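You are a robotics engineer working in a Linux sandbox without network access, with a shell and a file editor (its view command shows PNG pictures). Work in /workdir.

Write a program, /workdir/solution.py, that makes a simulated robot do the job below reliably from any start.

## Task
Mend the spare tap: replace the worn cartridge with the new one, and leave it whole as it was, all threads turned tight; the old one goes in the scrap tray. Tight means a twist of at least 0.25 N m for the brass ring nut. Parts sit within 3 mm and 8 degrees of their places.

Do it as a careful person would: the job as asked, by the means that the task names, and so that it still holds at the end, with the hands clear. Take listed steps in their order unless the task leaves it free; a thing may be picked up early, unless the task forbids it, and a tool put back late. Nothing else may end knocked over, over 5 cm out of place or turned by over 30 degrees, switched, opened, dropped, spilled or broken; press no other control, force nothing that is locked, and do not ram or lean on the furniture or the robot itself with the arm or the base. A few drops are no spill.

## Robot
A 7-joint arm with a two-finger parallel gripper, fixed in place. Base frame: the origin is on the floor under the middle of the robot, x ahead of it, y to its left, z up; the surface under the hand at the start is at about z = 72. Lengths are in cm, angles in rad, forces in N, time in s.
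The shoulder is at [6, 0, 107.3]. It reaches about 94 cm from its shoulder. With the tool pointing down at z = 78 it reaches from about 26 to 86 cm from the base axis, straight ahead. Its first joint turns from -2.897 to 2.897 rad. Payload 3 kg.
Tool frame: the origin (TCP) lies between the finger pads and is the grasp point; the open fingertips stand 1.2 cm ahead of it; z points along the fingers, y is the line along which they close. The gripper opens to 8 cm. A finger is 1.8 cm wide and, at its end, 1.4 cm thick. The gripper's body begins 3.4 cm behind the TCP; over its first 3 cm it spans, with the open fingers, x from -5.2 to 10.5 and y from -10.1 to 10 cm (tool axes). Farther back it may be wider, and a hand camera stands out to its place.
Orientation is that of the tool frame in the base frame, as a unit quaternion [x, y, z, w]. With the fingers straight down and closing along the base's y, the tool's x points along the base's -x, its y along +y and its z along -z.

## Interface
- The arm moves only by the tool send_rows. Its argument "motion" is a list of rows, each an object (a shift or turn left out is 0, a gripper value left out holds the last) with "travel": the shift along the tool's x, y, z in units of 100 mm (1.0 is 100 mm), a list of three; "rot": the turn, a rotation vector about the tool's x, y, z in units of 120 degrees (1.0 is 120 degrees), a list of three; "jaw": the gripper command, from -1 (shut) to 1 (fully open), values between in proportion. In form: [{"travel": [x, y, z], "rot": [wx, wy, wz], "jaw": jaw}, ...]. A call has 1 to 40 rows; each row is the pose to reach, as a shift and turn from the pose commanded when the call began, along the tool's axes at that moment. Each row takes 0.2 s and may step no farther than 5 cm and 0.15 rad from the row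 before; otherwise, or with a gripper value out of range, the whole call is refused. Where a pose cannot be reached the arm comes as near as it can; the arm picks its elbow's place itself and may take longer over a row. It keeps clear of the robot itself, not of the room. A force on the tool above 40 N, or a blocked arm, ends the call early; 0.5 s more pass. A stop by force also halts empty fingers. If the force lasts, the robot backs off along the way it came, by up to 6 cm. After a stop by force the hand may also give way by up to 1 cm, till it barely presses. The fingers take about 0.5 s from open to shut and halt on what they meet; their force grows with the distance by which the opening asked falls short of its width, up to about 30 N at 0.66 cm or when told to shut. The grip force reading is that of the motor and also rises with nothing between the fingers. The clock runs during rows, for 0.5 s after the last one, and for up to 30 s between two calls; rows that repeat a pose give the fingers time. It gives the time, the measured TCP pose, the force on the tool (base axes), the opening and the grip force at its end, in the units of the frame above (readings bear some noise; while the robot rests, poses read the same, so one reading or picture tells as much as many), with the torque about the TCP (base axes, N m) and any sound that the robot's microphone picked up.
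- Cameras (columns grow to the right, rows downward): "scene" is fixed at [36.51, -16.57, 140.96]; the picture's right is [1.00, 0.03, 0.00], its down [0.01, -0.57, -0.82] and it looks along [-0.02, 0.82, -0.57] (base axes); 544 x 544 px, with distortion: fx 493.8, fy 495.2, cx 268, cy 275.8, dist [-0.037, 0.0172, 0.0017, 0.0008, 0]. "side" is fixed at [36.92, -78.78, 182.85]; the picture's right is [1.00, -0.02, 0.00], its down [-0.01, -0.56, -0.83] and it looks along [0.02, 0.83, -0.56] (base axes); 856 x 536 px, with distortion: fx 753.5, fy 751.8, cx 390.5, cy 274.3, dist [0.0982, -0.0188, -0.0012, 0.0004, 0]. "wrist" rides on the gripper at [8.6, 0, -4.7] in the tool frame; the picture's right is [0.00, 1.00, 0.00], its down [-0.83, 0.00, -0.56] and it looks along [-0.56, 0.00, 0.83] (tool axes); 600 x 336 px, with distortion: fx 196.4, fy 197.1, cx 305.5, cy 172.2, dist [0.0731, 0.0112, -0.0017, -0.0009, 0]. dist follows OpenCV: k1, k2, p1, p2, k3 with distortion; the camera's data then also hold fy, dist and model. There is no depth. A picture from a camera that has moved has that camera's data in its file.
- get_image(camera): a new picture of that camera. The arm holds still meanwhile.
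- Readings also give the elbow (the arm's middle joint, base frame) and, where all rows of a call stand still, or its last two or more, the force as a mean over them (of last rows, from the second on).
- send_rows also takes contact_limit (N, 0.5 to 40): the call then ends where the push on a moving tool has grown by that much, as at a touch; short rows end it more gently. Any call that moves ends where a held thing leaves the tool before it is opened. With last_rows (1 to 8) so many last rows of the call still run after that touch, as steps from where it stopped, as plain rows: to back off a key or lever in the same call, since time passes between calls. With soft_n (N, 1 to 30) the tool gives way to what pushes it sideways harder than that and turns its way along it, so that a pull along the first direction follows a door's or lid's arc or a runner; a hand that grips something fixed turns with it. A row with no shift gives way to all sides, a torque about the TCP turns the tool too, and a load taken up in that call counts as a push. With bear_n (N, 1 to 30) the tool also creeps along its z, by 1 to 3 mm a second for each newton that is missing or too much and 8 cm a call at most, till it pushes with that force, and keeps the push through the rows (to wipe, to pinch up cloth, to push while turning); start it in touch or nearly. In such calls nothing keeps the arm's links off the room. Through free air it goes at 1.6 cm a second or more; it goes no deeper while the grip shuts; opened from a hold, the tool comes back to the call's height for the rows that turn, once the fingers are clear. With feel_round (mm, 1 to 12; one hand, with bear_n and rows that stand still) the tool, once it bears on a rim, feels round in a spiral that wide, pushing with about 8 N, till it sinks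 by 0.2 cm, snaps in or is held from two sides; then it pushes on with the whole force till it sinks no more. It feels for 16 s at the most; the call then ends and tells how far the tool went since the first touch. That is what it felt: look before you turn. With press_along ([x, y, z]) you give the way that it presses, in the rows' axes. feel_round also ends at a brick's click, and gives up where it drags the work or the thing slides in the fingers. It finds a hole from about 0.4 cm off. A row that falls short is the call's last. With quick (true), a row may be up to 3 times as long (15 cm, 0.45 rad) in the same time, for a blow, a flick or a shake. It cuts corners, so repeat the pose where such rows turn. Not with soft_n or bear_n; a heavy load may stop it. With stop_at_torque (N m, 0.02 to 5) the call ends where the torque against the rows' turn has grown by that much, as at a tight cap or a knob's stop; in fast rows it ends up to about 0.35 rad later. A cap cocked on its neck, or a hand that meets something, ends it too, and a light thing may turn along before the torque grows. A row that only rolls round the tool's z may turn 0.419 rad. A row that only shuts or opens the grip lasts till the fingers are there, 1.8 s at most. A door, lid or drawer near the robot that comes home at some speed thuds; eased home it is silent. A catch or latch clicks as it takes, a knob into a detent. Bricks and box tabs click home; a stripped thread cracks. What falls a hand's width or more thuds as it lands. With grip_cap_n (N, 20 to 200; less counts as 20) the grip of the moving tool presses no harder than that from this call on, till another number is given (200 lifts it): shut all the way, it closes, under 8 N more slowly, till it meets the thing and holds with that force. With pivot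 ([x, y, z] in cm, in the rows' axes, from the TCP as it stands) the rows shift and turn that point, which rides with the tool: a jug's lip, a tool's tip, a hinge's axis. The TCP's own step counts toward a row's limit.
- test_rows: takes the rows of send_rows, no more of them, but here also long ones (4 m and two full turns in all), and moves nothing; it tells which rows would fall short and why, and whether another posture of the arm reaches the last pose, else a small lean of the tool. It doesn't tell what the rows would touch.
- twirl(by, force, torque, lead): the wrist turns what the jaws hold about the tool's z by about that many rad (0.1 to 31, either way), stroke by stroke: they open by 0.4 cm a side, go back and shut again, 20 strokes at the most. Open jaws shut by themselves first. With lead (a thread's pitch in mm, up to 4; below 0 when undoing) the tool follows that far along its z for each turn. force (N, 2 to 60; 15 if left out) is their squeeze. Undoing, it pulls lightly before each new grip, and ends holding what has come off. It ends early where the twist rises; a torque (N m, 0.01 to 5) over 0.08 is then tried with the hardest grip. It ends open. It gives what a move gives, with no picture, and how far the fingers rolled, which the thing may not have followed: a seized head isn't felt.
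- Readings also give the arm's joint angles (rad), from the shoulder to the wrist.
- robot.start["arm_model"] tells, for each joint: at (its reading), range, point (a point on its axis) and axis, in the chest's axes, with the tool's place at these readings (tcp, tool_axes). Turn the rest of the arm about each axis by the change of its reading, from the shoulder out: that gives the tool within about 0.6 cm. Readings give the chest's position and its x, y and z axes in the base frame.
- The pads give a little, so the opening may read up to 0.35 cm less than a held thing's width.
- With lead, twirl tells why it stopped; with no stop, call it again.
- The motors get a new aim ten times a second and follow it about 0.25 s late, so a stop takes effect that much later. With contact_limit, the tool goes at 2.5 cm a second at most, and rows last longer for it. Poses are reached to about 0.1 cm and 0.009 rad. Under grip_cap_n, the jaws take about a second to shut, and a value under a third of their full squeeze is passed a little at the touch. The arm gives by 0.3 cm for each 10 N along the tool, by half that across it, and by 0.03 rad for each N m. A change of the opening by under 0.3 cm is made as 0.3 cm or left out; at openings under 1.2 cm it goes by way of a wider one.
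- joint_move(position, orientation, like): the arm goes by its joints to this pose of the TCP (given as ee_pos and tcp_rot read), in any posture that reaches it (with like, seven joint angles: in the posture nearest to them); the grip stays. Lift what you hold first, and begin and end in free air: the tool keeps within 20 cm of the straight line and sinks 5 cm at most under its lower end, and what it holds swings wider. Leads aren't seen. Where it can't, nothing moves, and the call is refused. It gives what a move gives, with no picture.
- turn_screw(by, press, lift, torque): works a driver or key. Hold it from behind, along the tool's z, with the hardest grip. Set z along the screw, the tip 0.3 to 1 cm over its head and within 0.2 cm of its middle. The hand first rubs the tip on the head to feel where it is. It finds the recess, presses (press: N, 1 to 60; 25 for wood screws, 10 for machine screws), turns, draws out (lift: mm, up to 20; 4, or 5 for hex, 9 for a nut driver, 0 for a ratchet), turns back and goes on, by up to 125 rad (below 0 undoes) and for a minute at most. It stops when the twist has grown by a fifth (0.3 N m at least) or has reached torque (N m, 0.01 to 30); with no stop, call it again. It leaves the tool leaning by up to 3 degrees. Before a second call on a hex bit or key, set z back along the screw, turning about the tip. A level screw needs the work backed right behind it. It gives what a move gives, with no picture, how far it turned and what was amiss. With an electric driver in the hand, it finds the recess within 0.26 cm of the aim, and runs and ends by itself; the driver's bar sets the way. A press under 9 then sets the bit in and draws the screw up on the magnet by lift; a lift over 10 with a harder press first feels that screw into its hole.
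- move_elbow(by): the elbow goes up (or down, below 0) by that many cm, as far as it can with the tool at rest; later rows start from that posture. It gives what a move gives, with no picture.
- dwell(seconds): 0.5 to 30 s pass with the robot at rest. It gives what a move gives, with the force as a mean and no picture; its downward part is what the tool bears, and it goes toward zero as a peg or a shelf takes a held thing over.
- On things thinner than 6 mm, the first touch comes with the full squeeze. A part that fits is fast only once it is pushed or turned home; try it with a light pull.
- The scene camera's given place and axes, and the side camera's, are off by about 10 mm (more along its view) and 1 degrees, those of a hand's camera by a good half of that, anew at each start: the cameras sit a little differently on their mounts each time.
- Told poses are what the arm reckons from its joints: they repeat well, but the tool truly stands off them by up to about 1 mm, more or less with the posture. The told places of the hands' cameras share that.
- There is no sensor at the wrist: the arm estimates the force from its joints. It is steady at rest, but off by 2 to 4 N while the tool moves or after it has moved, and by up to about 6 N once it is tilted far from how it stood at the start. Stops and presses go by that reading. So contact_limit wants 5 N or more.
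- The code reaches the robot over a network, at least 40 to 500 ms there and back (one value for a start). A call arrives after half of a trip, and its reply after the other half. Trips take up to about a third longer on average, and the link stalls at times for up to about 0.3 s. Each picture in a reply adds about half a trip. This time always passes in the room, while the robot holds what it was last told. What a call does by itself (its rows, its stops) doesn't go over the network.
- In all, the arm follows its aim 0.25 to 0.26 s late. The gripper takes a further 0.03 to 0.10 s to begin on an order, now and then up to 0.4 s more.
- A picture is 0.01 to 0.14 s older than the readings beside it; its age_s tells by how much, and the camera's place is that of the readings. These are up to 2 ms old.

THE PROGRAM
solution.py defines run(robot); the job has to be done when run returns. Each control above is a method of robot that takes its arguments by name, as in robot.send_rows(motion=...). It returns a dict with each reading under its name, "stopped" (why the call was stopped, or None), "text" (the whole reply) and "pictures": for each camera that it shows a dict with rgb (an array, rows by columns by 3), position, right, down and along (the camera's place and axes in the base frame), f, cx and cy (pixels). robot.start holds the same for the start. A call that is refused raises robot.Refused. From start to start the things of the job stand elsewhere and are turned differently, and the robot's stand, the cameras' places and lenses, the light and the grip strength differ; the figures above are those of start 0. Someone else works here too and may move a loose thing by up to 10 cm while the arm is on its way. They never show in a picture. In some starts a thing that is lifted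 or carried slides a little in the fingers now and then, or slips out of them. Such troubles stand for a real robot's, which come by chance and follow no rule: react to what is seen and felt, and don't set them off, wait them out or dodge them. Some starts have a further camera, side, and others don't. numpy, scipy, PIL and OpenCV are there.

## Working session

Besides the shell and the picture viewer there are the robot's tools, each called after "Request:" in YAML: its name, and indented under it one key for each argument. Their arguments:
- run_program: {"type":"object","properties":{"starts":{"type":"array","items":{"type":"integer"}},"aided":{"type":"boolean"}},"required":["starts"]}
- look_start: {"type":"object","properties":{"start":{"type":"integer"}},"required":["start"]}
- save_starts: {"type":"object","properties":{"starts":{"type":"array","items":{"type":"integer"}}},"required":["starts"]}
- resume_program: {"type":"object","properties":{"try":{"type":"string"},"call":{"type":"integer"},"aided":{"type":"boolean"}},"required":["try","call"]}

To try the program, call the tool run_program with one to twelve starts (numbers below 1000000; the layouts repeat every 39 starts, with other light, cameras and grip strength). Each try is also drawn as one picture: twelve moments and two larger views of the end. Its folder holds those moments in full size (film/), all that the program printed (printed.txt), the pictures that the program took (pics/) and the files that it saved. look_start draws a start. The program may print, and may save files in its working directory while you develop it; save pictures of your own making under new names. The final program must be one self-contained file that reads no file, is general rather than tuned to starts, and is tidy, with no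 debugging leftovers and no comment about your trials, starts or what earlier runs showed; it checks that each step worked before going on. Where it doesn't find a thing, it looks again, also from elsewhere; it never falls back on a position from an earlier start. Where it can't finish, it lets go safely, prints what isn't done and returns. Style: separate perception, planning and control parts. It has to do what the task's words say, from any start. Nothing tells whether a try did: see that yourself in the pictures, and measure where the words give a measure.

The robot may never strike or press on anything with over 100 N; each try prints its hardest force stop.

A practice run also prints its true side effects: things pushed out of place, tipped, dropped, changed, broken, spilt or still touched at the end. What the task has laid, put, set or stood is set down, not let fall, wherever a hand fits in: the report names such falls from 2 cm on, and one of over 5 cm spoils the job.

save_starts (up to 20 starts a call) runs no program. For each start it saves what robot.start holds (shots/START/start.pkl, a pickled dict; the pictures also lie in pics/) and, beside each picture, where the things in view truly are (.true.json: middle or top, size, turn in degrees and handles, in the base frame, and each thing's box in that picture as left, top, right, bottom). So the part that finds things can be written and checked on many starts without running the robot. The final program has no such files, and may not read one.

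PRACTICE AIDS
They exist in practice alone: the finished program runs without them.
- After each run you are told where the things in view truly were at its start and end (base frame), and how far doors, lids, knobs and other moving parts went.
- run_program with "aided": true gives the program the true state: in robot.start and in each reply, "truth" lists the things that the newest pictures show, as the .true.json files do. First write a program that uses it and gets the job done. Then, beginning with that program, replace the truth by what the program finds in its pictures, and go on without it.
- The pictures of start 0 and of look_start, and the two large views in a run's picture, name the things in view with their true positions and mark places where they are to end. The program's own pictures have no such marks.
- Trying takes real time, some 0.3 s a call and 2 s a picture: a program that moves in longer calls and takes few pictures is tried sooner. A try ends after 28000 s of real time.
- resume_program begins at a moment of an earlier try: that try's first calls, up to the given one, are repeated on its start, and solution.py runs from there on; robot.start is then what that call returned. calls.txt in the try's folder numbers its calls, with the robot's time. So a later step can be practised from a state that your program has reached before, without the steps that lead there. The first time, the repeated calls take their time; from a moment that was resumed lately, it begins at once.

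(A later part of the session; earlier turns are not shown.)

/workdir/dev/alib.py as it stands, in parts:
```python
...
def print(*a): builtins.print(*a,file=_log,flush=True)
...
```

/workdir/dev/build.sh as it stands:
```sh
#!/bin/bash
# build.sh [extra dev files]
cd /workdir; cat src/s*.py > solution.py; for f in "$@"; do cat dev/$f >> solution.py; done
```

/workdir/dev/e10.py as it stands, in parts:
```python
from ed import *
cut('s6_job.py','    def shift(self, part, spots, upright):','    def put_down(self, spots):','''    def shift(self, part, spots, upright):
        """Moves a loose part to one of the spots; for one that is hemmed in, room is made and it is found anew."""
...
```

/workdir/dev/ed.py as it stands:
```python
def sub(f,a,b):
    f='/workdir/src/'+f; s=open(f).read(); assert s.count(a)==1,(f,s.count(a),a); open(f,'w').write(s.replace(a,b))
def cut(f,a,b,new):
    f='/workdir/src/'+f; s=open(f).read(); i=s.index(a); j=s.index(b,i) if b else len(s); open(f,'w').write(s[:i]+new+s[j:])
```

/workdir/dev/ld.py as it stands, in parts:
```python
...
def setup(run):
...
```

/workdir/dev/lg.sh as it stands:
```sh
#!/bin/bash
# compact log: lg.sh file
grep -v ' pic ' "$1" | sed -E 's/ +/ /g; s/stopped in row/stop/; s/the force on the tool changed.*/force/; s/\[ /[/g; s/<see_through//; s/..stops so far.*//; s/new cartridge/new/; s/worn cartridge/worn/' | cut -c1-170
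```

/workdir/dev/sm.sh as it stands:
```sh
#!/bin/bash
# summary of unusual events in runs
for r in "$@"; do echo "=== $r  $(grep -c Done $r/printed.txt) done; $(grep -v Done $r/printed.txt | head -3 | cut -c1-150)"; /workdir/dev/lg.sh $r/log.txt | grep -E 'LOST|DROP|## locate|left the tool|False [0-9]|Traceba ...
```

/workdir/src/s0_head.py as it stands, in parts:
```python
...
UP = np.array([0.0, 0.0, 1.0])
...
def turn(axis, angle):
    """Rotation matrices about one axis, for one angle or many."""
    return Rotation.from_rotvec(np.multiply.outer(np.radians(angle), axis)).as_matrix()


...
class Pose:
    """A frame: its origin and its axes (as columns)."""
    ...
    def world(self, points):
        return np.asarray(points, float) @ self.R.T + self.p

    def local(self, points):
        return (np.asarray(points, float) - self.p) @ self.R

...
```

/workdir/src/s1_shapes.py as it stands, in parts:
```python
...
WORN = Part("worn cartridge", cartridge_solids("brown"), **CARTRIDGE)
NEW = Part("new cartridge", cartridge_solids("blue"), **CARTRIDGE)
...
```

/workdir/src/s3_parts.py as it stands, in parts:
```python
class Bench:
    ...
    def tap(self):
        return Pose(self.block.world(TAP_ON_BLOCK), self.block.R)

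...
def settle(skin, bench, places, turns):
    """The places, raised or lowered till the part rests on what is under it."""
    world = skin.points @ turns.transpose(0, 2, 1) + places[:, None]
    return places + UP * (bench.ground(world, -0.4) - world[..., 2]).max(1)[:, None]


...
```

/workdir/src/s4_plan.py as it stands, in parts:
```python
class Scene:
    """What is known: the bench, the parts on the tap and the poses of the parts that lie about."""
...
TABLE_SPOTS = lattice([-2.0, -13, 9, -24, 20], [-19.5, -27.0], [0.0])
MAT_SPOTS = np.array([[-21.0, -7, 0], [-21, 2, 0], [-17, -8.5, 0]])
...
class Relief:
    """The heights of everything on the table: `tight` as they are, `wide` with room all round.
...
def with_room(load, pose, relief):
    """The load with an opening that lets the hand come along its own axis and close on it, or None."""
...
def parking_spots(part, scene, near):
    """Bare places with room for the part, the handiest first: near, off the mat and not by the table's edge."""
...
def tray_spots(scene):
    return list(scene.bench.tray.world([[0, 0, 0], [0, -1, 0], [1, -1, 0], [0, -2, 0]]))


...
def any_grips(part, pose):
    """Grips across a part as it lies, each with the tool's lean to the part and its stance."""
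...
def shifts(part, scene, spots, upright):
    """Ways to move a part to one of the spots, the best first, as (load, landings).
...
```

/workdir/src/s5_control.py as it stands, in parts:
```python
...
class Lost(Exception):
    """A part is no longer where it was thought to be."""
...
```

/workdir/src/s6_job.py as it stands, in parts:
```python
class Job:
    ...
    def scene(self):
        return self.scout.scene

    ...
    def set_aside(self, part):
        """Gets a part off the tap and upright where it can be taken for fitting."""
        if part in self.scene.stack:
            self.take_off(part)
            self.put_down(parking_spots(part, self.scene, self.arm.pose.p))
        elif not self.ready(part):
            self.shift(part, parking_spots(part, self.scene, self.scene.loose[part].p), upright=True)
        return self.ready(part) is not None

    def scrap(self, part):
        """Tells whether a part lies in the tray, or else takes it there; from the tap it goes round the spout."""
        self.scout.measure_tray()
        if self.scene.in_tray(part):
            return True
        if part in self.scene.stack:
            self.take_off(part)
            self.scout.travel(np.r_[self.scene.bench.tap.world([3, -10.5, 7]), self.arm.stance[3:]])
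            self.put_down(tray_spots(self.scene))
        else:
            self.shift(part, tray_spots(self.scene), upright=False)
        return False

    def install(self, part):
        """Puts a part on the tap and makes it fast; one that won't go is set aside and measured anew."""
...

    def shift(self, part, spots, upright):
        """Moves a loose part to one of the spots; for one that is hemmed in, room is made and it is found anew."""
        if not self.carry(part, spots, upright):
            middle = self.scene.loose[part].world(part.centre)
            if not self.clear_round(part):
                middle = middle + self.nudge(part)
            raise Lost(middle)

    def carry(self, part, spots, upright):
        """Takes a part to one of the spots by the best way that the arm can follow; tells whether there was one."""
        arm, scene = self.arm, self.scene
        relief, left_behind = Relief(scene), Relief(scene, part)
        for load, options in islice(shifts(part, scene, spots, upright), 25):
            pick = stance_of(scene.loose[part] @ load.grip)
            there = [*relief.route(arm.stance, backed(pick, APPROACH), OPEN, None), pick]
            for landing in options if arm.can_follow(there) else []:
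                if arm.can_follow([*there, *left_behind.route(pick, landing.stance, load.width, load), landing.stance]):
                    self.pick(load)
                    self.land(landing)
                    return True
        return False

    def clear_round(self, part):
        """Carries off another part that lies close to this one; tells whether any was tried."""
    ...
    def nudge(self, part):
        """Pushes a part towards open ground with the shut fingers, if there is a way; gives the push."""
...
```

```bash
cd /workdir && dev/lg.sh runs/040_start89/log.txt | awk '/DROP worn/{f=1} f' | grep -v 'look_round<\|find_again\|withdraw<\|## look_round' | cut -c1-150 | head -44; echo; dev/lg.sh runs/040_start60/log.txt | awk '/DROP lever/{f=1} f' | grep -E 'nudge<shift n|test|feel<nudge' | cut -c1-150 | head -16
```

```text
 !!!! DROP worn row 3 of 17
 74 t174 travel<scrap n8 [0.52 -1.79 94.44] [226 0 0] q3 14 q7 19 F[0 0 0] w 1.84 off[-2.76 12.37 16.84] tilt 90 
 75 t176 travel<scrap n3 [0.52 -1.79 94.44] [226 0 0] q3 14 q7 19 F[0 0 -1] w 0.00 off[-2.76 12.37 16.84] tilt 90 
 ## scrap LOST [43.4 62.45 94.44]
 ## locate worn at [-10.36 -2.26 1.86] yaw 161 tilt 92 | err [0.05 0.05 0. ] yaw 94 tilt 90 rib True 7.1s
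 90 t212 travel<measure_tray<scrap n11 [16.33 -9.11 97.95] [225 0 0] q3 11 q7 4 F[1 2 -1] w 8.00 
 92 test every row is in reach 
 93 test every row is in reach 
 94 t218 travel<pick<carry n14 [-14.11 -2.98 85.03] [250 -7 0] q3 16 q7 9 F[1 1 0] w 8.00 
 95 t220 jaws<pick<carry n3 [-14.1 -2.97 85.04] [250 -7 0] q3 16 q7 9 F[1 1 0] w 5.50 
 96 t221 pick<carry<clear_round n2 [-14.05 -2.87 85.14] [250 -7 0] q3 16 q7 9 F[1 2 -1] w 5.50 
 ## confirm new at [-14.45 -2.08 0.01] yaw 40 tilt 0 | err [0.15 -0.04 -0.04] yaw 1 tilt 0 0.2s
 98 t222 pick<carry<clear_round n3 [-14.23 -2.51 81.95] [250 -8 0] q3 16 q7 8 F[0 1 0] w 5.50 
 ## confirm new at [-14.45 -2.08 0.01] yaw 40 tilt 0 | err [0.15 -0.04 -0.04] yaw 1 tilt 0 0.3s
100 t225 feel<pick<carry n8 [-14.47 -2.1 78.22] [250 -8 0] q3 15 q7 8 F[1 1 0] w 5.50 
101 t227 jaws<close_on<pick n3 [-14.48 -2.1 78.23] [250 -8 0] q3 15 q7 8 F[0 -1 3] w 2.32 
102 t233 travel<land<carry n30 [21.98 -19.71 79.77] [225 -7 0] q3 9 q7 6 F[1 1 -2] w 2.32 off[0.08 0.05 0.01] tilt 1 
103 t236 feel<land<carry n11 [22. -19.52 77.24] [225 -7 0] q3 7 q7 7 F[0 0 1] w 2.32 off[0.06 -0. -0.02] tilt 1 stop 9: force
104 t237 jaws<let_go<land n3 [22.01 -19.51 77.24] [225 -7 0] q3 7 q7 6 F[1 1 0] w 5.52 
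 ## locate new at [21.99 -19.53 -0.99] yaw 14 tilt 0 | err [0.14 0.05 -0.04] yaw 0 tilt 0 rib True 2.9s
 ## clear_round worn True LOST? 4.5s
 ## scrap LOST [36.1 71.85 74.79]
 ## locate worn at [-10.19 -2.2 1.88] yaw 159 tilt 92 | err [0. 0.1 -0.02] yaw 92 tilt 90 rib True 3.2s
120 t276 travel<measure_tray<scrap n11 [16.48 -8.97 98.01] [225 0 0] q3 8 q7 4 F[1 2 -1] w 8.00 
 ## clear_round worn False LOST? 0.0s
122 test every row is in reach 
123 t286 travel<nudge<shift n17 [-9.65 -5.67 81.48] [150 0 0] q3 3 q7 99 F[1 2 -2] w 8.00 
124 t288 jaws<nudge<shift n3 [-9.64 -5.66 81.49] [150 0 0] q3 3 q7 99 F[1 2 -2] w 0.00 
125 t289 nudge<shift<scrap n2 [-9.47 -5.63 81.39] [150 0 0] q3 3 q7 99 F[1 2 -1] w 0.00 
126 t293 feel<nudge<shift n13 [-9.54 -5.66 74.41] [150 0 0] q3 2 q7 99 F[2 1 -1] w 0.00 
127 t295 feel<nudge<shift n10 [-10.46 -2.24 74.4 ] [150 0 0] q3 2 q7 99 F[2 0 1] w 0.00 
 ## scrap LOST [38.12 74.76 74.8 ]
 ## locate worn at [-10.81 0.12 1.8 ] yaw 156 tilt 91 | err [-0.02 0.15 -0.02] yaw 89 tilt 90 rib True 2.8s
136 t319 travel<measure_tray<scrap n28 [16.33 -9.04 97.96] [225 0 0] q3 6 q7 3 F[1 2 0] w 8.00 
 ## clear_round worn False LOST? 0.0s
138 test every row is in reach 
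139 t330 travel<nudge<shift n28 [-16.12 -2.45 81.12] [360 20 0] q3 17 q7 -84 F[1 2 -2] w 8.00 
140 t332 jaws<nudge<shift n3 [-16.1 -2.45 81.12] [360 20 0] q3 17 q7 -84 F[1 2 -2] w 0.00 
141 t333 nudge<shift<scrap n2 [-16.18 -2.34 81.21] [360 20 0] q3 17 q7 -84 F[1 1 -1] w 0.00 
142 t337 feel<nudge<shift n13 [-14.48 -0.67 74.73] [360 20 0] q3 15 q7 -85 F[2 1 0] w 0.00 
143 t339 feel<nudge<shift n10 [-11.96 1.83 74.66] [360 20 0] q3 15 q7 -90 F[0 1 0] w 0.00 
 ## scrap LOST [41.13 73.78 74.77]
 ## locate worn at [-8.5 1.95 1.75] yaw 180 tilt 90 | err [-0.02 0. -0.02] yaw 90 tilt 90 rib True 2.6s
152 t361 travel<measure_tray<scrap n11 [16.28 -8.86 98.16] [225 0 0] q3 10 q7 4 F[1 2 -1] w 8.00 

203 test would fall short: row 16 row 16: joint 2, 7 at its end (1 is at the shoulde
204 test every row is in reach 
205 t468 travel<nudge<shift n14 [-5.29 -8.78 84.81] [225 0 0] q3 12 q7 28 F[-1 -1 -1] w 8.02 
206 t469 jaws<nudge<shift n3 [-5.28 -8.77 84.82] [225 0 0] q3 12 q7 28 F[-1 -1 -1] w 0.00 
208 t474 feel<nudge<shift n13 [-5.29 -8.81 74.36] [225 0 0] q3 9 q7 30 F[-1 -1 -1] w 0.00 
209 t476 feel<nudge<shift n10 [-3.44 -8.78 74.51] [225 0 0] q3 9 q7 29 F[-1 -2 0] w 0.00 stop 7: force
218 test every row is in reach 
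219 t513 travel<nudge<shift n29 [-4.8 -8.73 84.79] [225 0 0] q3 10 q7 26 F[0 -1 0] w 8.02 
220 t515 jaws<nudge<shift n3 [-4.8 -8.74 84.79] [225 0 0] q3 10 q7 26 F[0 -1 0] w 0.00 
222 t520 feel<nudge<shift n13 [-4.71 -8.65 74.48] [225 0 0] q3 8 q7 29 F[0 -1 -1] w 0.00 
223 t522 feel<nudge<shift n10 [-2.44 -8.7 74.47] [225 0 0] q3 8 q7 27 F[0 -1 0] w 0.00 stop 8: force
232 test every row is in reach 
233 t564 travel<nudge<shift n33 [-3.72 -11.06 81.23] [225 -20 0] q3 -4 q7 54 F[1 -3 0] w 7.98 
234 t566 jaws<nudge<shift n3 [-3.71 -11.06 81.25] [225 -20 0] q3 -4 q7 54 F[1 -3 0] w 0.00 
236 t570 feel<nudge<shift n13 [-3.6 -8.66 74.58] [225 -20 0] q3 -7 q7 55 F[0 -3 0] w 0.00 
237 t573 feel<nudge<shift n10 [-0.87 -8.67 74.85] [225 -20 0] q3 -7 q7 53 F[1 -1 -1] w 0.00 stop 10: force
```

```bash
cd /workdir && cat dev/t21.py | head -60; cat dev/ld.py
```

```text
import re
src=open('t20.py').read()
src=src.replace("    if o is None: return -1\n","""    if o is None:
        t0=time.time(); n=next(nudges(part,S),None)
        if n is None: return -1
        P=S.loose[part]; d=(n[1]-n[0])[:3]; p=P.p+d*(1-0.9/np.linalg.norm(d))
        print('   nudge',part.name,S.bench.tap.local(P.world(part.centre))[:2],'by',d@S.bench.tap.R,n[0][3:],'%.1fs'%(time.time()-t0))
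        S.loose[part]=Pose(settle(part.fine,S.bench,p[None],P.R[None])[0],P.R)
        return solve(S,part,depth+1)
""").replace('depth>3','depth>5')
exec(src)
import sys,glob,time,pickle,os,re
exec(''.join(open(f).read() for f in sorted(glob.glob('/workdir/src/s[0-4]*.py'))))
np.set_printoptions(precision=2,suppress=True,linewidth=200)
def raw(f):
    d=pickle.load(open(f[:-4]+'.pkl','rb')); d['pic']['rgb']=cv2.imread(f[:-4]+'.png')[...,::-1]; return d
def view(d,mount): return View(d['pic'],mount,map(Pose(d['ee'],d['R']).world,fingers(d['w'])))
def setup(run):
    c=run+'/setup.pk'
    if not os.path.exists(c):
        ds=[raw(f) for f in sorted(glob.glob(run+'/p*measure_bench.png'))[-5:]]; T=ds[-1]['truth']
        t=T['spare tap']; tap=standing(at_height(np.array(t['centre'])-5.25*heading(t['yaw']),73),t['yaw']); block=tap@standing([2,0,0],0)
        V=[view(d,np.zeros(6)) for d in ds]; mat=block.shifted(-UP)
        mat,_=search_slab(V[0],MAT,mat,V[0].green,8,10); block,_=search_slab(V[0],BLOCK,mat.shifted(UP),1-V[0].green,8,14)
        (mat,block),mount=fit_slabs(V,[MAT,BLOCK],[mat,block],np.zeros(6),True)
        pickle.dump((mat.p,mat.R,block.p,block.R,mount,wood_colour(V[0],mat)),open(c,'wb'))
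    a,b,c_,d,mount,wood=pickle.load(open(c,'rb')); mat=Pose(a,b)
    return Bench(mat,Pose(c_,d),mat@standing(TRAY_ON_MAT,0)),mount,wood
def triples(run):
    fs=sorted(glob.glob(run+'/p*look_round.png'))
    return [fs[i:i+3] for i in range(0,len(fs)-2,3)]
```

```bash
cd /workdir/dev && cat t20.py | head -50; cat > t30.py <<'EOF'
exec(open('ld.py').read())
bench,mount,wood=setup('/workdir/runs/040_start89')
S=Scene(bench); S.stack=[]; S.bare=list(bench.mat.world(TABLE_SPOTS))+list(bench.mat.world(MAT_SPOTS))
for part in (WORN,NEW):
  for (u,v,yaw) in ((-10.19,-2.2,159),(-10.8,0.12,156),(-8.5,1.95,180)):
    R=Rotation.from_euler('ZYZ',[yaw,90,0],degrees=True).as_matrix()
    for flip in (0,180):
        Rr=turn(UP,flip)@R
        p=settle(part.fine,bench,bench.tap.world([[u,v,1.8]]),Rr[None])[0]
        S.loose={part:Pose(p,Rr)}
        relief=Relief(S,part); G=list(any_grips(part,S.loose[part]))
        ok=[g for g in G if with_room(g[0],S.loose[part],relief)]
        spots_=tray_spots(S) if part is WORN else parking_spots(part,S,p)
        o=list(islice(shifts(part,S,spots_,part is NEW),3))
        print(part.name,u,v,yaw+flip,'centre',bench.tap.local(S.loose[part].world(part.centre)),'grips',len(G),'room',len(ok),'ways',len(o))
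EOF
OMP_NUM_THREADS=1 python t30.py
```

```text
# Monte Carlo of planner coverage
from t18 import *
import warnings; warnings.simplefilter('error')
rng=np.random.default_rng(int(sys.argv[2]) if len(sys.argv)>2 else 0)
TAPS=[[40.7,60.5],[51.3,64],[51.3,56.9],[44.2,64],[47.7,60.5],[54.8,60.5],[51.3,49.9],[47.7,46.3],[58.3,56.9],[40.7,67.5],[47.7,67.5],[47.7,67.5]]
def solve(S,part,depth=0):
    if fitting_load(part,S) is not None: return depth
    if depth>3: return -2
    o=next(shifts(part,S,parking_spots(part,S,S.loose[part].p),True),None)
    if o is None: return -1
    L=o[1][0]; P=L.pose
    if P.tilt<=part.steady: P=standing(at_height(P.p,S.bench.ground(P.p)),P.yaw)
    else:
        # falls to side
        z=P.R[:,2]; ax=unit(np.cross(UP,z)); R=turn(ax,90-P.tilt)@P.R; c=P.world(part.centre)
        P=Pose(settle(part.fine,S.bench,(c-R@part.centre)[None],R[None])[0],R)
    S.loose[part]=P
    return solve(S,part,depth+1)
def clear(S,part,P):
    pts=P.world(part.coarse.points); oth=np.vstack(S.clouds(part)+S.fixtures()[:2])[::5]
    from scipy.spatial import cKDTree
    g=S.bench.ground(pts)
    return cKDTree(oth).query(pts)[0].min()>0.5 and g.max()<74 and S.bench.mat.local(pts)[:,1].max()<12 and S.bench.mat.local(pts)[:,1].min()>-32
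def why(S,part):
    pose,relief=S.loose[part],Relief(S,part); G=list(any_grips(part,pose)); R=[(l,lean,st) for l,lean,st in G if with_room(l,pose,relief)]
    return 'grips %d roomy %d'%(len(G),len(R))+(' pitch %.0f..%.0f az %s'%(min(r[2][4] for r in R),max(r[2][4] for r in R),sorted({int(r[2][3]//20*20) for r in R})) if R else '')+' spots %d'%len(parking_spots(part,S,pose.p))
mode=sys.argv[1]; res=[]
while len(res)<60:
    tap=TAPS[rng.integers(len(TAPS))]; S=scene(tap); T=S.bench.tap
    if mode=='mover':
        part=[NEW,NEW,NEW,NUT,DOME,LEVER][rng.integers(6)]
        if part is NEW: S.loose[NEW]=T@standing([rng.uniform(-19,-10.5),rng.uniform(-4.4,-.6),0],rng.uniform(0,360))
        if part in(DOME,LEVER): del S.loose[NUT]; S.stack=[NEW,NUT]
        if part is LEVER: del S.loose[DOME]; S.stack+=[DOME]
        p=S.loose[part].p+rng.uniform(6,10)*heading(rng.uniform(0,360)); p[2]=S.bench.ground(p); P=Pose(p,S.loose[part].R); tag=''
    else:
        part,tilt,roll=[(NEW,90,rng.uniform(0,360)),(NEW,90,rng.uniform(0,360)),(NUT,180,0),(NUT,0,0),(DOME,180,0),(DOME,0,0),(LEVER,90,90),(LEVER,23,0),(LEVER,162,0)][rng.integers(9)]
        if part in(DOME,LEVER): del S.loose[NUT]; S.stack=[NEW,NUT]
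        if part is LEVER: del S.loose[DOME]; S.stack+=[DOME]
        P=rest(S,part,rng.uniform(-24,12),rng.uniform(-26,5),rng.uniform(0,360),tilt,roll); tag='t%d'%tilt
    if not clear(S,part,P): continue
    S.loose[part]=P; r=solve(S,part); res.append(r)
    if r<0: print(r,part.name,tag,'tap',tap,'uv',T.local(P.world(part.centre))[:2],'r %.0f'%np.hypot(*(P.p-SHOULDER)[:2]),'axis az %.0f'%wrap(azimuth_of(P.R[:,2])+45),'now',T.local(S.loose[part].p)[:2],round(S.loose[part].tilt),why(S,part))
print(mode,{k:res.count(k) for k in sorted(set(res))})
worn cartridge -10.19 -2.2 159 centre [-12.2   -3.09   1.95] grips 154 room 33 ways 3
worn cartridge -10.19 -2.2 339 centre [-8.18 -1.31  5.7 ] grips 157 room 0 ways 0
worn cartridge -10.8 0.12 156 centre [-12.86  -0.66   1.95] grips 108 room 22 ways 3
worn cartridge -10.8 0.12 336 centre [-8.74  0.9   5.68] grips 134 room 2 ways 3
worn cartridge -8.5 1.95 180 centre [-10.06   0.4    1.95] grips 146 room 19 ways 3
worn cartridge -8.5 1.95 360 centre [-6.94  3.5   6.25] grips 98 room 1 ways 3
new cartridge -10.19 -2.2 159 centre [-12.2   -3.09   1.95] grips 154 room 33 ways 3
new cartridge -10.19 -2.2 339 centre [-8.18 -1.31  5.7 ] grips 157 room 0 ways 0
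new cartridge -10.8 0.12 156 centre [-12.86  -0.66   1.95] grips 108 room 22 ways 3
new cartridge -10.8 0.12 336 centre [-8.74  0.9   5.68] grips 134 room 2 ways 3
new cartridge -8.5 1.95 180 centre [-10.06   0.4    1.95] grips 146 room 19 ways 3
new cartridge -8.5 1.95 360 centre [-6.94  3.5   6.25] grips 98 room 1 ways 3
```

```bash
cd /workdir/dev && cat > e11.py <<'EOF'
from ed import *
sub('s6_job.py','''        else:
            self.shift(part, tray_spots(self.scene), upright=False)
        return False
''','''        elif not self.carry(part, tray_spots(self.scene), upright=False):
            self.stand_up(part)
        return False
''')
sub('s6_job.py','''            self.shift(part, parking_spots(part, self.scene, self.scene.loose[part].p), upright=True)
''','''            self.stand_up(part)
''')
cut('s6_job.py','    def shift(self, part, spots, upright):','    def carry(self','''    def stand_up(self, part):
        """Brings a loose part nearer to upright at a bare spot; if it is hemmed in, room is made first."""
        middle = self.scene.loose[part].world(part.centre)
        if not self.carry(part, parking_spots(part, self.scene, middle), upright=True):
            raise Lost(middle if self.clear_round(part) else middle + self.nudge(part))

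''')
EOF
python e11.py; cd ..; dev/build.sh; python dev/unused.py; dev/build.sh proxy.py
```

```text
def run
1626 lines
```

Request:
run_program:
  starts: [100,101,102,103,104,105,106,107,108,109,110,111]

```text
start 100: the program ran to its end; ended at 467 s after 201 calls; force stops 0; side effects: none; picture: runs/041_start100/film.png
truly, at the start (base frame, cm): new cartridge middle [39.4, 63.6, 76.5], turned 145.0 degrees; chrome dome middle [51.3, 56.9, 85.5], turned -45.0 degrees; chrome lever middle [54.1, 54.0, 89.0], turned -45.0 degrees; scrap tray top [62.2, 37.5, 73.4], turned -45.0 degrees
truly, at the end (base frame, cm): new cartridge middle [51.2, 57.0, 85.7], turned -44.0 degrees; chrome dome middle [51.2, 57.0, 85.5], turned -45.0 degrees; chrome lever middle [54.1, 54.1, 89.0], turned -45.0 degrees; worn cartridge middle [62.1, 37.5, 76.9], turned 0.0 degrees; scrap tray top [62.2, 37.5, 73.4], turned -45.0 degrees; spare tap middle [54.9, 53.3, 79.3], turned -45.0 degrees; green work board middle [52.7, 55.5, 72.5], turned -45.0 degrees; scrap tray middle [62.2, 37.5, 74.1], turned -45.0 degrees
Done: take off the lever
Done: take off the dome
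Done: take off the ring nut
Done: put the worn cartridge in the scrap tray
Done: fit the new cartridge
Done: fit the ring nut
Done: fit the dome
Done: fit the lever

start 101: the program ran to its end; ended at 588 s after 216 calls; force stops 0; side effects: none; picture: runs/041_start101/film.png
truly, at the start (base frame, cm): new cartridge middle [33.0, 76.2, 76.5], turned -20.0 degrees; chrome dome middle [47.7, 67.5, 85.5], turned -45.0 degrees; chrome lever middle [50.6, 64.7, 89.0], turned -45.0 degrees; scrap tray top [58.7, 48.1, 73.4], turned -45.0 degrees; spare tap middle [51.4, 63.8, 79.3], turned -45.0 degrees; scrap tray middle [58.7, 48.1, 74.1], turned -45.0 degrees
truly, at the end (base frame, cm): new cartridge middle [40.2, 82.4, 76.5], turned -30.0 degrees; brass ring nut middle [49.4, 38.2, 73.0], turned 99.0 degrees; chrome dome middle [26.2, 61.6, 73.3], turned -44.0 degrees; chrome lever middle [36.8, 50.8, 74.2], turned -45.0 degrees; worn cartridge middle [58.8, 48.1, 76.9], turned 0.0 degrees; scrap tray top [58.7, 48.1, 73.4], turned -45.0 degrees; spare tap middle [51.4, 63.9, 79.3], turned -45.0 degrees; green work board middle [49.1, 66.1, 72.5], turned -45.0 degrees; scrap tray middle [58.7, 48.1, 74.1], turned -45.0 degrees
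Done: take off the lever
Done: take off the dome
Done: take off the ring nut
Done: put the worn cartridge in the scrap tray
Stopped: the new cartridge would not go where it should. Not done: fit the new cartridge; fit the ring nut; fit the dome; fit the lever

start 102: the program ran to its end; ended at 412 s after 198 calls; force stops 0; side effects: none; picture: runs/041_start102/film.png
truly, at the start (base frame, cm): new cartridge middle [45.2, 60.1, 76.5], turned -9.0 degrees; chrome dome middle [54.8, 53.4, 85.5], turned -45.0 degrees; chrome lever middle [57.7, 50.5, 89.0], turned -45.0 degrees; scrap tray top [65.8, 33.9, 73.4], turned -45.0 degrees
truly, at the end (base frame, cm): new cartridge middle [54.8, 53.3, 85.7], turned -46.0 degrees; chrome dome middle [54.8, 53.4, 85.5], turned -45.0 degrees; chrome lever middle [57.7, 50.5, 89.0], turned -44.0 degrees; worn cartridge middle [65.8, 33.9, 76.9], turned 0.0 degrees; scrap tray top [65.8, 33.9, 73.4], turned -45.0 degrees; spare tap middle [58.5, 49.7, 79.3], turned -45.0 degrees; green work board middle [56.2, 52.0, 72.5], turned -45.0 degrees; scrap tray middle [65.8, 33.9, 74.1], turned -45.0 degrees
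Done: take off the lever
Done: take off the dome
Done: take off the ring nut
Done: put the worn cartridge in the scrap tray
Done: fit the new cartridge
Done: fit the ring nut
Done: fit the dome
Done: fit the lever

start 103: the program ran to its end; ended at 500 s after 237 calls; force stops 0; side effects: none; picture: runs/041_start103/film.png
truly, at the start (base frame, cm): new cartridge middle [33.6, 77.7, 76.5], turned -101.0 degrees; chrome dome middle [47.7, 67.5, 85.5], turned -45.0 degrees; chrome lever middle [50.6, 64.7, 89.0], turned -45.0 degrees; scrap tray top [58.7, 48.1, 73.4], turned -45.0 degrees
truly, at the end (base frame, cm): new cartridge middle [47.5, 67.5, 85.7], turned -45.0 degrees; chrome dome middle [47.6, 67.5, 85.5], turned -44.0 degrees; chrome lever middle [50.5, 64.7, 89.0], turned -43.0 degrees; worn cartridge middle [58.6, 48.0, 76.9], turned 0.0 degrees; scrap tray top [58.7, 48.1, 73.4], turned -45.0 degrees; spare tap middle [51.3, 63.9, 79.3], turned -44.0 degrees; green work board middle [49.2, 66.1, 72.5], turned -45.0 degrees; scrap tray middle [58.7, 48.1, 74.1], turned -45.0 degrees
Done: take off the lever
Done: take off the dome
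Done: take off the ring nut
Done: put the worn cartridge in the scrap tray
Done: fit the new cartridge
Done: fit the ring nut
Done: fit the dome
Done: fit the lever

start 104: the program ran to its end; ended at 1086 s after 484 calls; force stops 0; side effects: none; picture: runs/041_start104/film.png
truly, at the start (base frame, cm): new cartridge middle [35.4, 78.5, 76.5], turned -152.0 degrees; chrome dome middle [47.7, 67.5, 85.5], turned -45.0 degrees; chrome lever middle [50.6, 64.7, 89.0], turned -45.0 degrees; scrap tray top [58.7, 48.1, 73.4], turned -45.0 degrees
truly, at the end (base frame, cm): new cartridge middle [47.6, 67.6, 85.7], turned -46.0 degrees; chrome dome middle [47.6, 67.6, 85.5], turned -45.0 degrees; chrome lever middle [50.4, 64.7, 89.0], turned -46.0 degrees; worn cartridge middle [58.6, 48.2, 76.9], turned 0.0 degrees; scrap tray top [58.7, 48.1, 73.4], turned -45.0 degrees; spare tap middle [51.3, 63.9, 79.3], turned -46.0 degrees; green work board middle [49.1, 66.1, 72.5], turned -45.0 degrees; scrap tray middle [58.7, 48.1, 74.1], turned -45.0 degrees
Done: take off the lever
Done: take off the dome
Done: take off the ring nut
Done: put the worn cartridge in the scrap tray
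Done: fit the new cartridge
Done: fit the ring nut
Done: fit the dome
Done: fit the lever

start 105: the program ran to its end; ended at 501 s after 221 calls; force stops 0; side effects: none; picture: runs/041_start105/film.png
truly, at the start (base frame, cm): new cartridge middle [43.4, 66.8, 76.5], turned -49.0 degrees; chrome dome middle [54.8, 60.5, 85.5], turned -45.0 degrees; chrome lever middle [57.7, 57.6, 89.0], turned -45.0 degrees; scrap tray top [65.8, 41.0, 73.4], turned -45.0 degrees; scrap tray middle [65.8, 41.0, 74.1], turned -45.0 degrees
truly, at the end (base frame, cm): new cartridge middle [54.7, 60.5, 85.7], turned -46.0 degrees; chrome dome middle [54.7, 60.5, 85.5], turned -45.0 degrees; chrome lever middle [57.7, 57.7, 89.0], turned -44.0 degrees; worn cartridge middle [65.8, 41.0, 76.9], turned 0.0 degrees; scrap tray top [65.8, 41.0, 73.4], turned -45.0 degrees; spare tap middle [58.5, 56.8, 79.3], turned -45.0 degrees; green work board middle [56.3, 59.1, 72.5], turned -45.0 degrees; scrap tray middle [65.8, 41.0, 74.1], turned -45.0 degrees
Done: take off the lever
Done: take off the dome
Done: take off the ring nut
Done: put the worn cartridge in the scrap tray
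Done: fit the new cartridge
Done: fit the ring nut
Done: fit the dome
Done: fit the lever

start 106: the program ran to its end; ended at 460 s after 209 calls; force stops 0; side effects: none; picture: runs/041_start106/film.png
truly, at the start (base frame, cm): new cartridge middle [41.5, 69.2, 76.5], turned -92.0 degrees; chrome dome middle [51.3, 64.0, 85.5], turned -45.0 degrees; chrome lever middle [54.1, 61.1, 89.0], turned -45.0 degrees; scrap tray top [62.2, 44.5, 73.4], turned -45.0 degrees; spare tap middle [55.0, 60.3, 79.3], turned -45.0 degrees
truly, at the end (base frame, cm): new cartridge middle [51.2, 64.0, 85.7], turned -45.0 degrees; chrome dome middle [51.2, 64.1, 85.5], turned -47.0 degrees; chrome lever middle [54.1, 61.2, 89.0], turned -46.0 degrees; worn cartridge middle [62.2, 44.5, 76.9], turned 0.0 degrees; scrap tray top [62.2, 44.5, 73.4], turned -45.0 degrees; spare tap middle [54.9, 60.3, 79.3], turned -45.0 degrees; green work board middle [52.7, 62.6, 72.5], turned -45.0 degrees; scrap tray middle [62.2, 44.5, 74.1], turned -45.0 degrees
Done: take off the lever
Done: take off the dome
Done: take off the ring nut
Done: put the worn cartridge in the scrap tray
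Done: fit the new cartridge
Done: fit the ring nut
Done: fit the dome
Done: fit the lever

start 107: the program ran to its end; ended at 410 s after 193 calls; force stops 0; side effects: none; picture: runs/041_start107/film.png
truly, at the start (base frame, cm): new cartridge middle [34.1, 63.0, 76.5], turned 29.0 degrees; chrome dome middle [47.7, 53.4, 85.5], turned -45.0 degrees; chrome lever middle [50.6, 50.5, 89.0], turned -45.0 degrees; scrap tray top [58.7, 33.9, 73.4], turned -45.0 degrees
truly, at the end (base frame, cm): new cartridge middle [47.6, 53.4, 85.7], turned -46.0 degrees; chrome dome middle [47.8, 53.4, 85.5], turned -45.0 degrees; chrome lever middle [50.6, 50.5, 89.0], turned -46.0 degrees; worn cartridge middle [58.6, 33.8, 76.9], turned 0.0 degrees; scrap tray top [58.7, 33.9, 73.4], turned -45.0 degrees; spare tap middle [51.5, 49.7, 79.3], turned -45.0 degrees; green work board middle [49.2, 52.0, 72.5], turned -45.0 degrees; scrap tray middle [58.7, 33.9, 74.1], turned -45.0 degrees
Done: take off the lever
Done: take off the dome
Done: take off the ring nut
Done: put the worn cartridge in the scrap tray
Done: fit the new cartridge
Done: fit the ring nut
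Done: fit the dome
Done: fit the lever

start 108: the program ran to its end; ended at 538 s after 251 calls; force stops 0; side effects: none; picture: runs/041_start108/film.png
truly, at the start (base frame, cm): new cartridge middle [44.2, 70.2, 76.5], turned -171.0 degrees; chrome dome middle [54.8, 60.5, 85.5], turned -45.0 degrees; chrome lever middle [57.7, 57.6, 89.0], turned -45.0 degrees; scrap tray top [65.8, 41.0, 73.4], turned -45.0 degrees
truly, at the end (base frame, cm): new cartridge middle [54.7, 60.5, 85.7], turned -44.0 degrees; chrome dome middle [54.7, 60.6, 85.5], turned 179.0 degrees; chrome lever middle [57.6, 57.7, 89.0], turned -45.0 degrees; worn cartridge middle [65.7, 41.0, 76.9], turned 1.0 degrees; scrap tray top [65.7, 41.0, 73.4], turned -45.0 degrees; spare tap middle [58.4, 56.8, 79.3], turned -45.0 degrees; green work board middle [56.2, 59.1, 72.5], turned -45.0 degrees; scrap tray middle [65.7, 41.0, 74.1], turned -45.0 degrees
Done: take off the lever
Done: take off the dome
Done: take off the ring nut
Done: put the worn cartridge in the scrap tray
Done: fit the new cartridge
Done: fit the ring nut
Done: fit the dome
Done: fit the lever

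start 109: the program ran to its end; ended at 596 s after 271 calls; force stops 0; side effects: none; picture: runs/041_start109/film.png
truly, at the start (base frame, cm): new cartridge middle [30.3, 71.9, 76.5], turned -178.0 degrees; chrome dome middle [40.7, 67.5, 85.5], turned -45.0 degrees; chrome lever middle [43.5, 64.7, 89.0], turned -45.0 degrees; scrap tray top [51.6, 48.1, 73.4], turned -45.0 degrees
truly, at the end (base frame, cm): new cartridge middle [40.4, 67.4, 85.7], turned -44.0 degrees; chrome dome middle [40.5, 67.5, 85.5], turned -45.0 degrees; chrome lever middle [43.4, 64.7, 89.0], turned -44.0 degrees; worn cartridge middle [51.7, 48.0, 76.9], turned 0.0 degrees; scrap tray top [51.6, 48.1, 73.4], turned -45.0 degrees; spare tap middle [44.2, 63.9, 79.3], turned -45.0 degrees; green work board middle [42.1, 66.1, 72.5], turned -45.0 degrees; scrap tray middle [51.6, 48.1, 74.1], turned -45.0 degrees
Done: take off the lever
Done: take off the dome
Done: take off the ring nut
Done: put the worn cartridge in the scrap tray
Done: fit the new cartridge
Done: fit the ring nut
Done: fit the dome
Done: fit the lever

start 110: the program ran to its end; ended at 428 s after 195 calls; force stops 0; side effects: none; picture: runs/041_start110/film.png
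truly, at the start (base frame, cm): new cartridge middle [32.9, 57.8, 76.5], turned -123.0 degrees; chrome dome middle [47.7, 46.3, 85.5], turned -45.0 degrees; chrome lever middle [50.6, 43.4, 89.0], turned -45.0 degrees; scrap tray top [58.7, 26.9, 73.4], turned -45.0 degrees; spare tap middle [51.4, 42.6, 79.3], turned -45.0 degrees; scrap tray middle [58.7, 26.9, 74.1], turned -45.0 degrees; green work board middle [49.1, 44.9, 72.5], turned -45.0 degrees
truly, at the end (base frame, cm): new cartridge middle [47.6, 46.3, 85.7], turned -45.0 degrees; chrome dome middle [47.7, 46.3, 85.5], turned -44.0 degrees; chrome lever middle [50.6, 43.4, 89.0], turned -45.0 degrees; worn cartridge middle [58.8, 26.9, 76.9], turned 0.0 degrees; scrap tray top [58.7, 26.9, 73.4], turned -45.0 degrees; spare tap middle [51.4, 42.6, 79.3], turned -45.0 degrees; green work board middle [49.1, 44.9, 72.5], turned -45.0 degrees; scrap tray middle [58.7, 26.9, 74.1], turned -45.0 degrees
Done: take off the lever
Done: take off the dome
Done: take off the ring nut
Done: put the worn cartridge in the scrap tray
Done: fit the new cartridge
Done: fit the ring nut
Done: fit the dome
Done: fit the lever

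start 111: the program ran to its end; ended at 643 s after 309 calls; force stops 0; side effects: none; picture: runs/041_start111/film.png
truly, at the start (base frame, cm): new cartridge middle [41.6, 71.6, 76.5], turned -148.0 degrees; chrome dome middle [51.3, 64.0, 85.5], turned -45.0 degrees; chrome lever middle [54.1, 61.1, 89.0], turned -45.0 degrees; scrap tray top [62.2, 44.5, 73.4], turned -45.0 degrees; scrap tray middle [62.2, 44.5, 74.1], turned -45.0 degrees
truly, at the end (base frame, cm): new cartridge middle [51.3, 64.1, 85.7], turned -46.0 degrees; chrome dome middle [51.3, 64.1, 85.5], turned -69.0 degrees; chrome lever middle [54.2, 61.2, 89.0], turned -45.0 degrees; worn cartridge middle [62.3, 44.5, 76.9], turned 0.0 degrees; scrap tray top [62.3, 44.6, 73.4], turned -45.0 degrees; spare tap middle [55.0, 60.4, 79.3], turned -45.0 degrees; green work board middle [52.7, 62.6, 72.5], turned -45.0 degrees; scrap tray middle [62.3, 44.6, 74.1], turned -45.0 degrees
Done: take off the lever
Done: take off the dome
Done: take off the ring nut
Done: put the worn cartridge in the scrap tray
Done: fit the new cartridge
Done: fit the ring nut
Done: fit the dome
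Done: fit the lever
```

```bash
cd /workdir; dev/sm.sh runs/041_start{101,104,111,109,108} | grep -v 'scrap ====' | cut -c1-130 | uniq | head -70
```

```text
=== runs/041_start101  4 done; Stopped: the new cartridge would not go where it should. Not done: fit the new cartridge; fit the r
 ## confirm LOST [32.92 76.42 75.21]
 ## locate new at [-15.28 4.97 0.01] yaw -108 tilt 0 rib True 7.8s
 ## confirm LOST [40.37 81.92 75.21]
 ## locate new at [-15.28 4.96 0.01] yaw -108 tilt 0 rib True 3.6s
128 t269 travel<land<carry n34 [-15.26 5. 85.72] [417 45 0] q3 6 q7 -138 F[-5 -1 -5] w 0.00 stop 5: the held thing left the tool; 
 ## locate new at [-15.79 5.32 0.01] yaw -120 tilt 0 rib True 3.8s
 ## clear_round new False LOST? 0.0s
 ## locate new at [-15.78 5.33 0.01] yaw -120 tilt 0 rib True 3.9s
 ## clear_round new False LOST? 0.0s
 ## locate new at [-15.77 5.33 0.01] yaw -122 tilt 0 rib True 3.7s
 ## clear_round new False LOST? 0.0s
 ## locate new at [-15.77 5.31 0.01] yaw -122 tilt 0 rib True 3.9s
 ## clear_round new False LOST? 0.0s
 ## locate new at [-15.77 5.31 0.01] yaw -122 tilt 0 rib True 3.7s
 ## clear_round new False LOST? 0.0s
 ## locate new at [-15.77 5.31 0.01] yaw -122 tilt 0 rib True 3.7s
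 ## clear_round new False LOST? 0.0s
 ## locate new at [-15.78 5.31 0.01] yaw -120 tilt 0 rib True 3.9s
 ## clear_round new False LOST? 0.0s
 ## locate new at [-15.79 5.3 0.01] yaw -120 tilt 0 rib True 3.9s
 ## clear_round new False LOST? 0.0s
 ## locate new at [-15.76 5.32 0.01] yaw -122 tilt 0 rib True 3.6s
 ## clear_round new False LOST? 0.0s
 ## locate new at [-15.77 5.32 0.01] yaw -122 tilt 0 rib True 3.8s
 ## clear_round new False LOST? 0.0s
 ## locate new at [-15.78 5.32 0.01] yaw -120 tilt 0 rib True 3.8s
 ## clear_round new False LOST? 0.0s
 ## locate new at [-15.79 5.32 0.01] yaw -120 tilt 0 rib True 3.7s
=== runs/041_start104  8 done; 
 ## locate new at [-16.4 -0.95 0.01] yaw 120 tilt 0 rib True 4.2s
 ## locate new at [-22.03 -19.48 -0.99] yaw 88 tilt 0 rib True 4.5s
127 t308 travel<insert<install n28 [-19.41 -17.06 80.93] [194 0 0] q3 5 q7 66 F[-1 -1 0] w 0.00 stop 4: the held thing left the to
 ## locate new at [-20.95 -18.94 -0.99] yaw 96 tilt 0 rib True 4.2s
152 t361 travel<insert<install n27 [-18.13 -16.4 80.93] [204 0 0] q3 10 q7 58 F[0 1 0] w 0.00 stop 5: the held thing left the tool
 ## locate new at [-19.88 -18.14 -0.99] yaw 106 tilt 0 rib True 4.3s
177 t415 travel<insert<install n25 [-14.14 -12.88 81.85] [231 0 0] q3 17 q7 30 F[-1 -1 1] w 0.00 stop 7: the held thing left the t
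 ## locate new at [-15.84 -14.57 -0.99] yaw 132 tilt 0 rib True 4.4s
202 t470 travel<insert<install n22 [-12.37 -11.34 82.82] [243 0 0] q3 23 q7 19 F[-1 0 0] w 0.00 stop 6: the held thing left the to
 ## locate new at [-15.88 -14.26 1.01] yaw -46 tilt 94 rib False 7.6s
 ## clear_round new True LOST? 2.2s
 ## locate new at [-15.89 -14.25 0.81] yaw -47 tilt 91 rib False 3.7s
 ## locate new at [-9.43 -18.11 0.86] yaw -89 tilt 92 rib False 3.7s
 ## locate new at [-10.63 -26.94 -0.99] yaw -74 tilt 0 rib True 3.8s
419 t929 travel<insert<install n20 [0.21 -15.78 82.78] [315 0 0] q3 26 q7 -58 F[1 0 1] w 0.00 stop 7: the held thing left the tool
 ## locate lever at [-1.76 -15.22 -0.99] yaw -5 tilt 0 rib True 7.4s
 ## install ======== lever False 2.9s
 ## confirm LOST [33.87 53.75 74. ]
 ## locate lever at [-2.17 -24. -0.99] yaw 16 tilt 0 rib True 14.2s
=== runs/041_start111  8 done; 
 ## locate new at [-12.1 -1.43 0.01] yaw 122 tilt 0 rib True 3.9s
 94 t210 travel<land<carry n21 [-20.05 -16.02 80.22] [234 0 0] q3 1 q7 20 F[0 1 1] w 0.00 stop 17: the held thing left the tool; t
 ## locate new at [-17.72 -16.03 0.83] yaw 163 tilt 91 rib False 3.7s
 ## clear_round new True LOST? 2.1s
 ## locate new at [-17.7 -16.03 0.85] yaw 163 tilt 92 rib False 3.8s
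 ## locate new at [-10.49 -19.18 -0.99] yaw 180 tilt 0 rib True 3.7s
171 t363 travel<insert<install n26 [20.05 -17.92 79.41] [143 0 0] q3 -14 q7 65 F[0 1 0] w 0.00 stop 5: the held thing left the too
 ## locate ring nut at [21.91 -19.63 -0.99] yaw 0 tilt 0 rib True 2.7s
264 t548 travel<insert<install n28 [4.95 -12.3 77.7 ] [219 0 0] q3 7 q7 19 F[0 2 1] w 0.00 stop 14: the held thing left the tool; 
 ## locate dome at [2.83 -15.43 -0.99] yaw 0 tilt 0 rib True 3.5s
=== runs/041_start109  8 done; 
 ## locate new at [-10.43 -4.28 0.01] yaw 92 tilt 0 rib True 3.1s
 95 t219 insert<install n3 [-0.07 0.15 88.6 ] [315 1 0] q3 37 q7 -57 F[-1 0 1] w 0.85 stop 3: it sank and bears again, or is held 
 ## locate ring nut at [-21.79 -19.3 -0.99] yaw 0 tilt 0 rib True 2.9s
133 t306 travel<insert<install n28 [-19.14 -16.85 76.86] [344 0 0] q3 39 q7 -57 F[-2 0 -1] w 0.00 stop 4: the held thing left the 
 ## locate ring nut at [-21.68 -19.18 -0.99] yaw 0 tilt 0 rib True 2.7s
241 t526 travel<insert<install n20 [0.04 -16.52 77.62] [315 0 0] q3 24 q7 -49 F[0 -1 -1] w 0.00 stop 4: the held thing left the to
 ## locate lever at [0.41 -17.88 -0.99] yaw -48 tilt 0 rib True 7.1s
=== runs/041_start108  8 done; 
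 ## locate new at [-14.27 -0.54 0.01] yaw 98 tilt 0 rib True 4.4s
```

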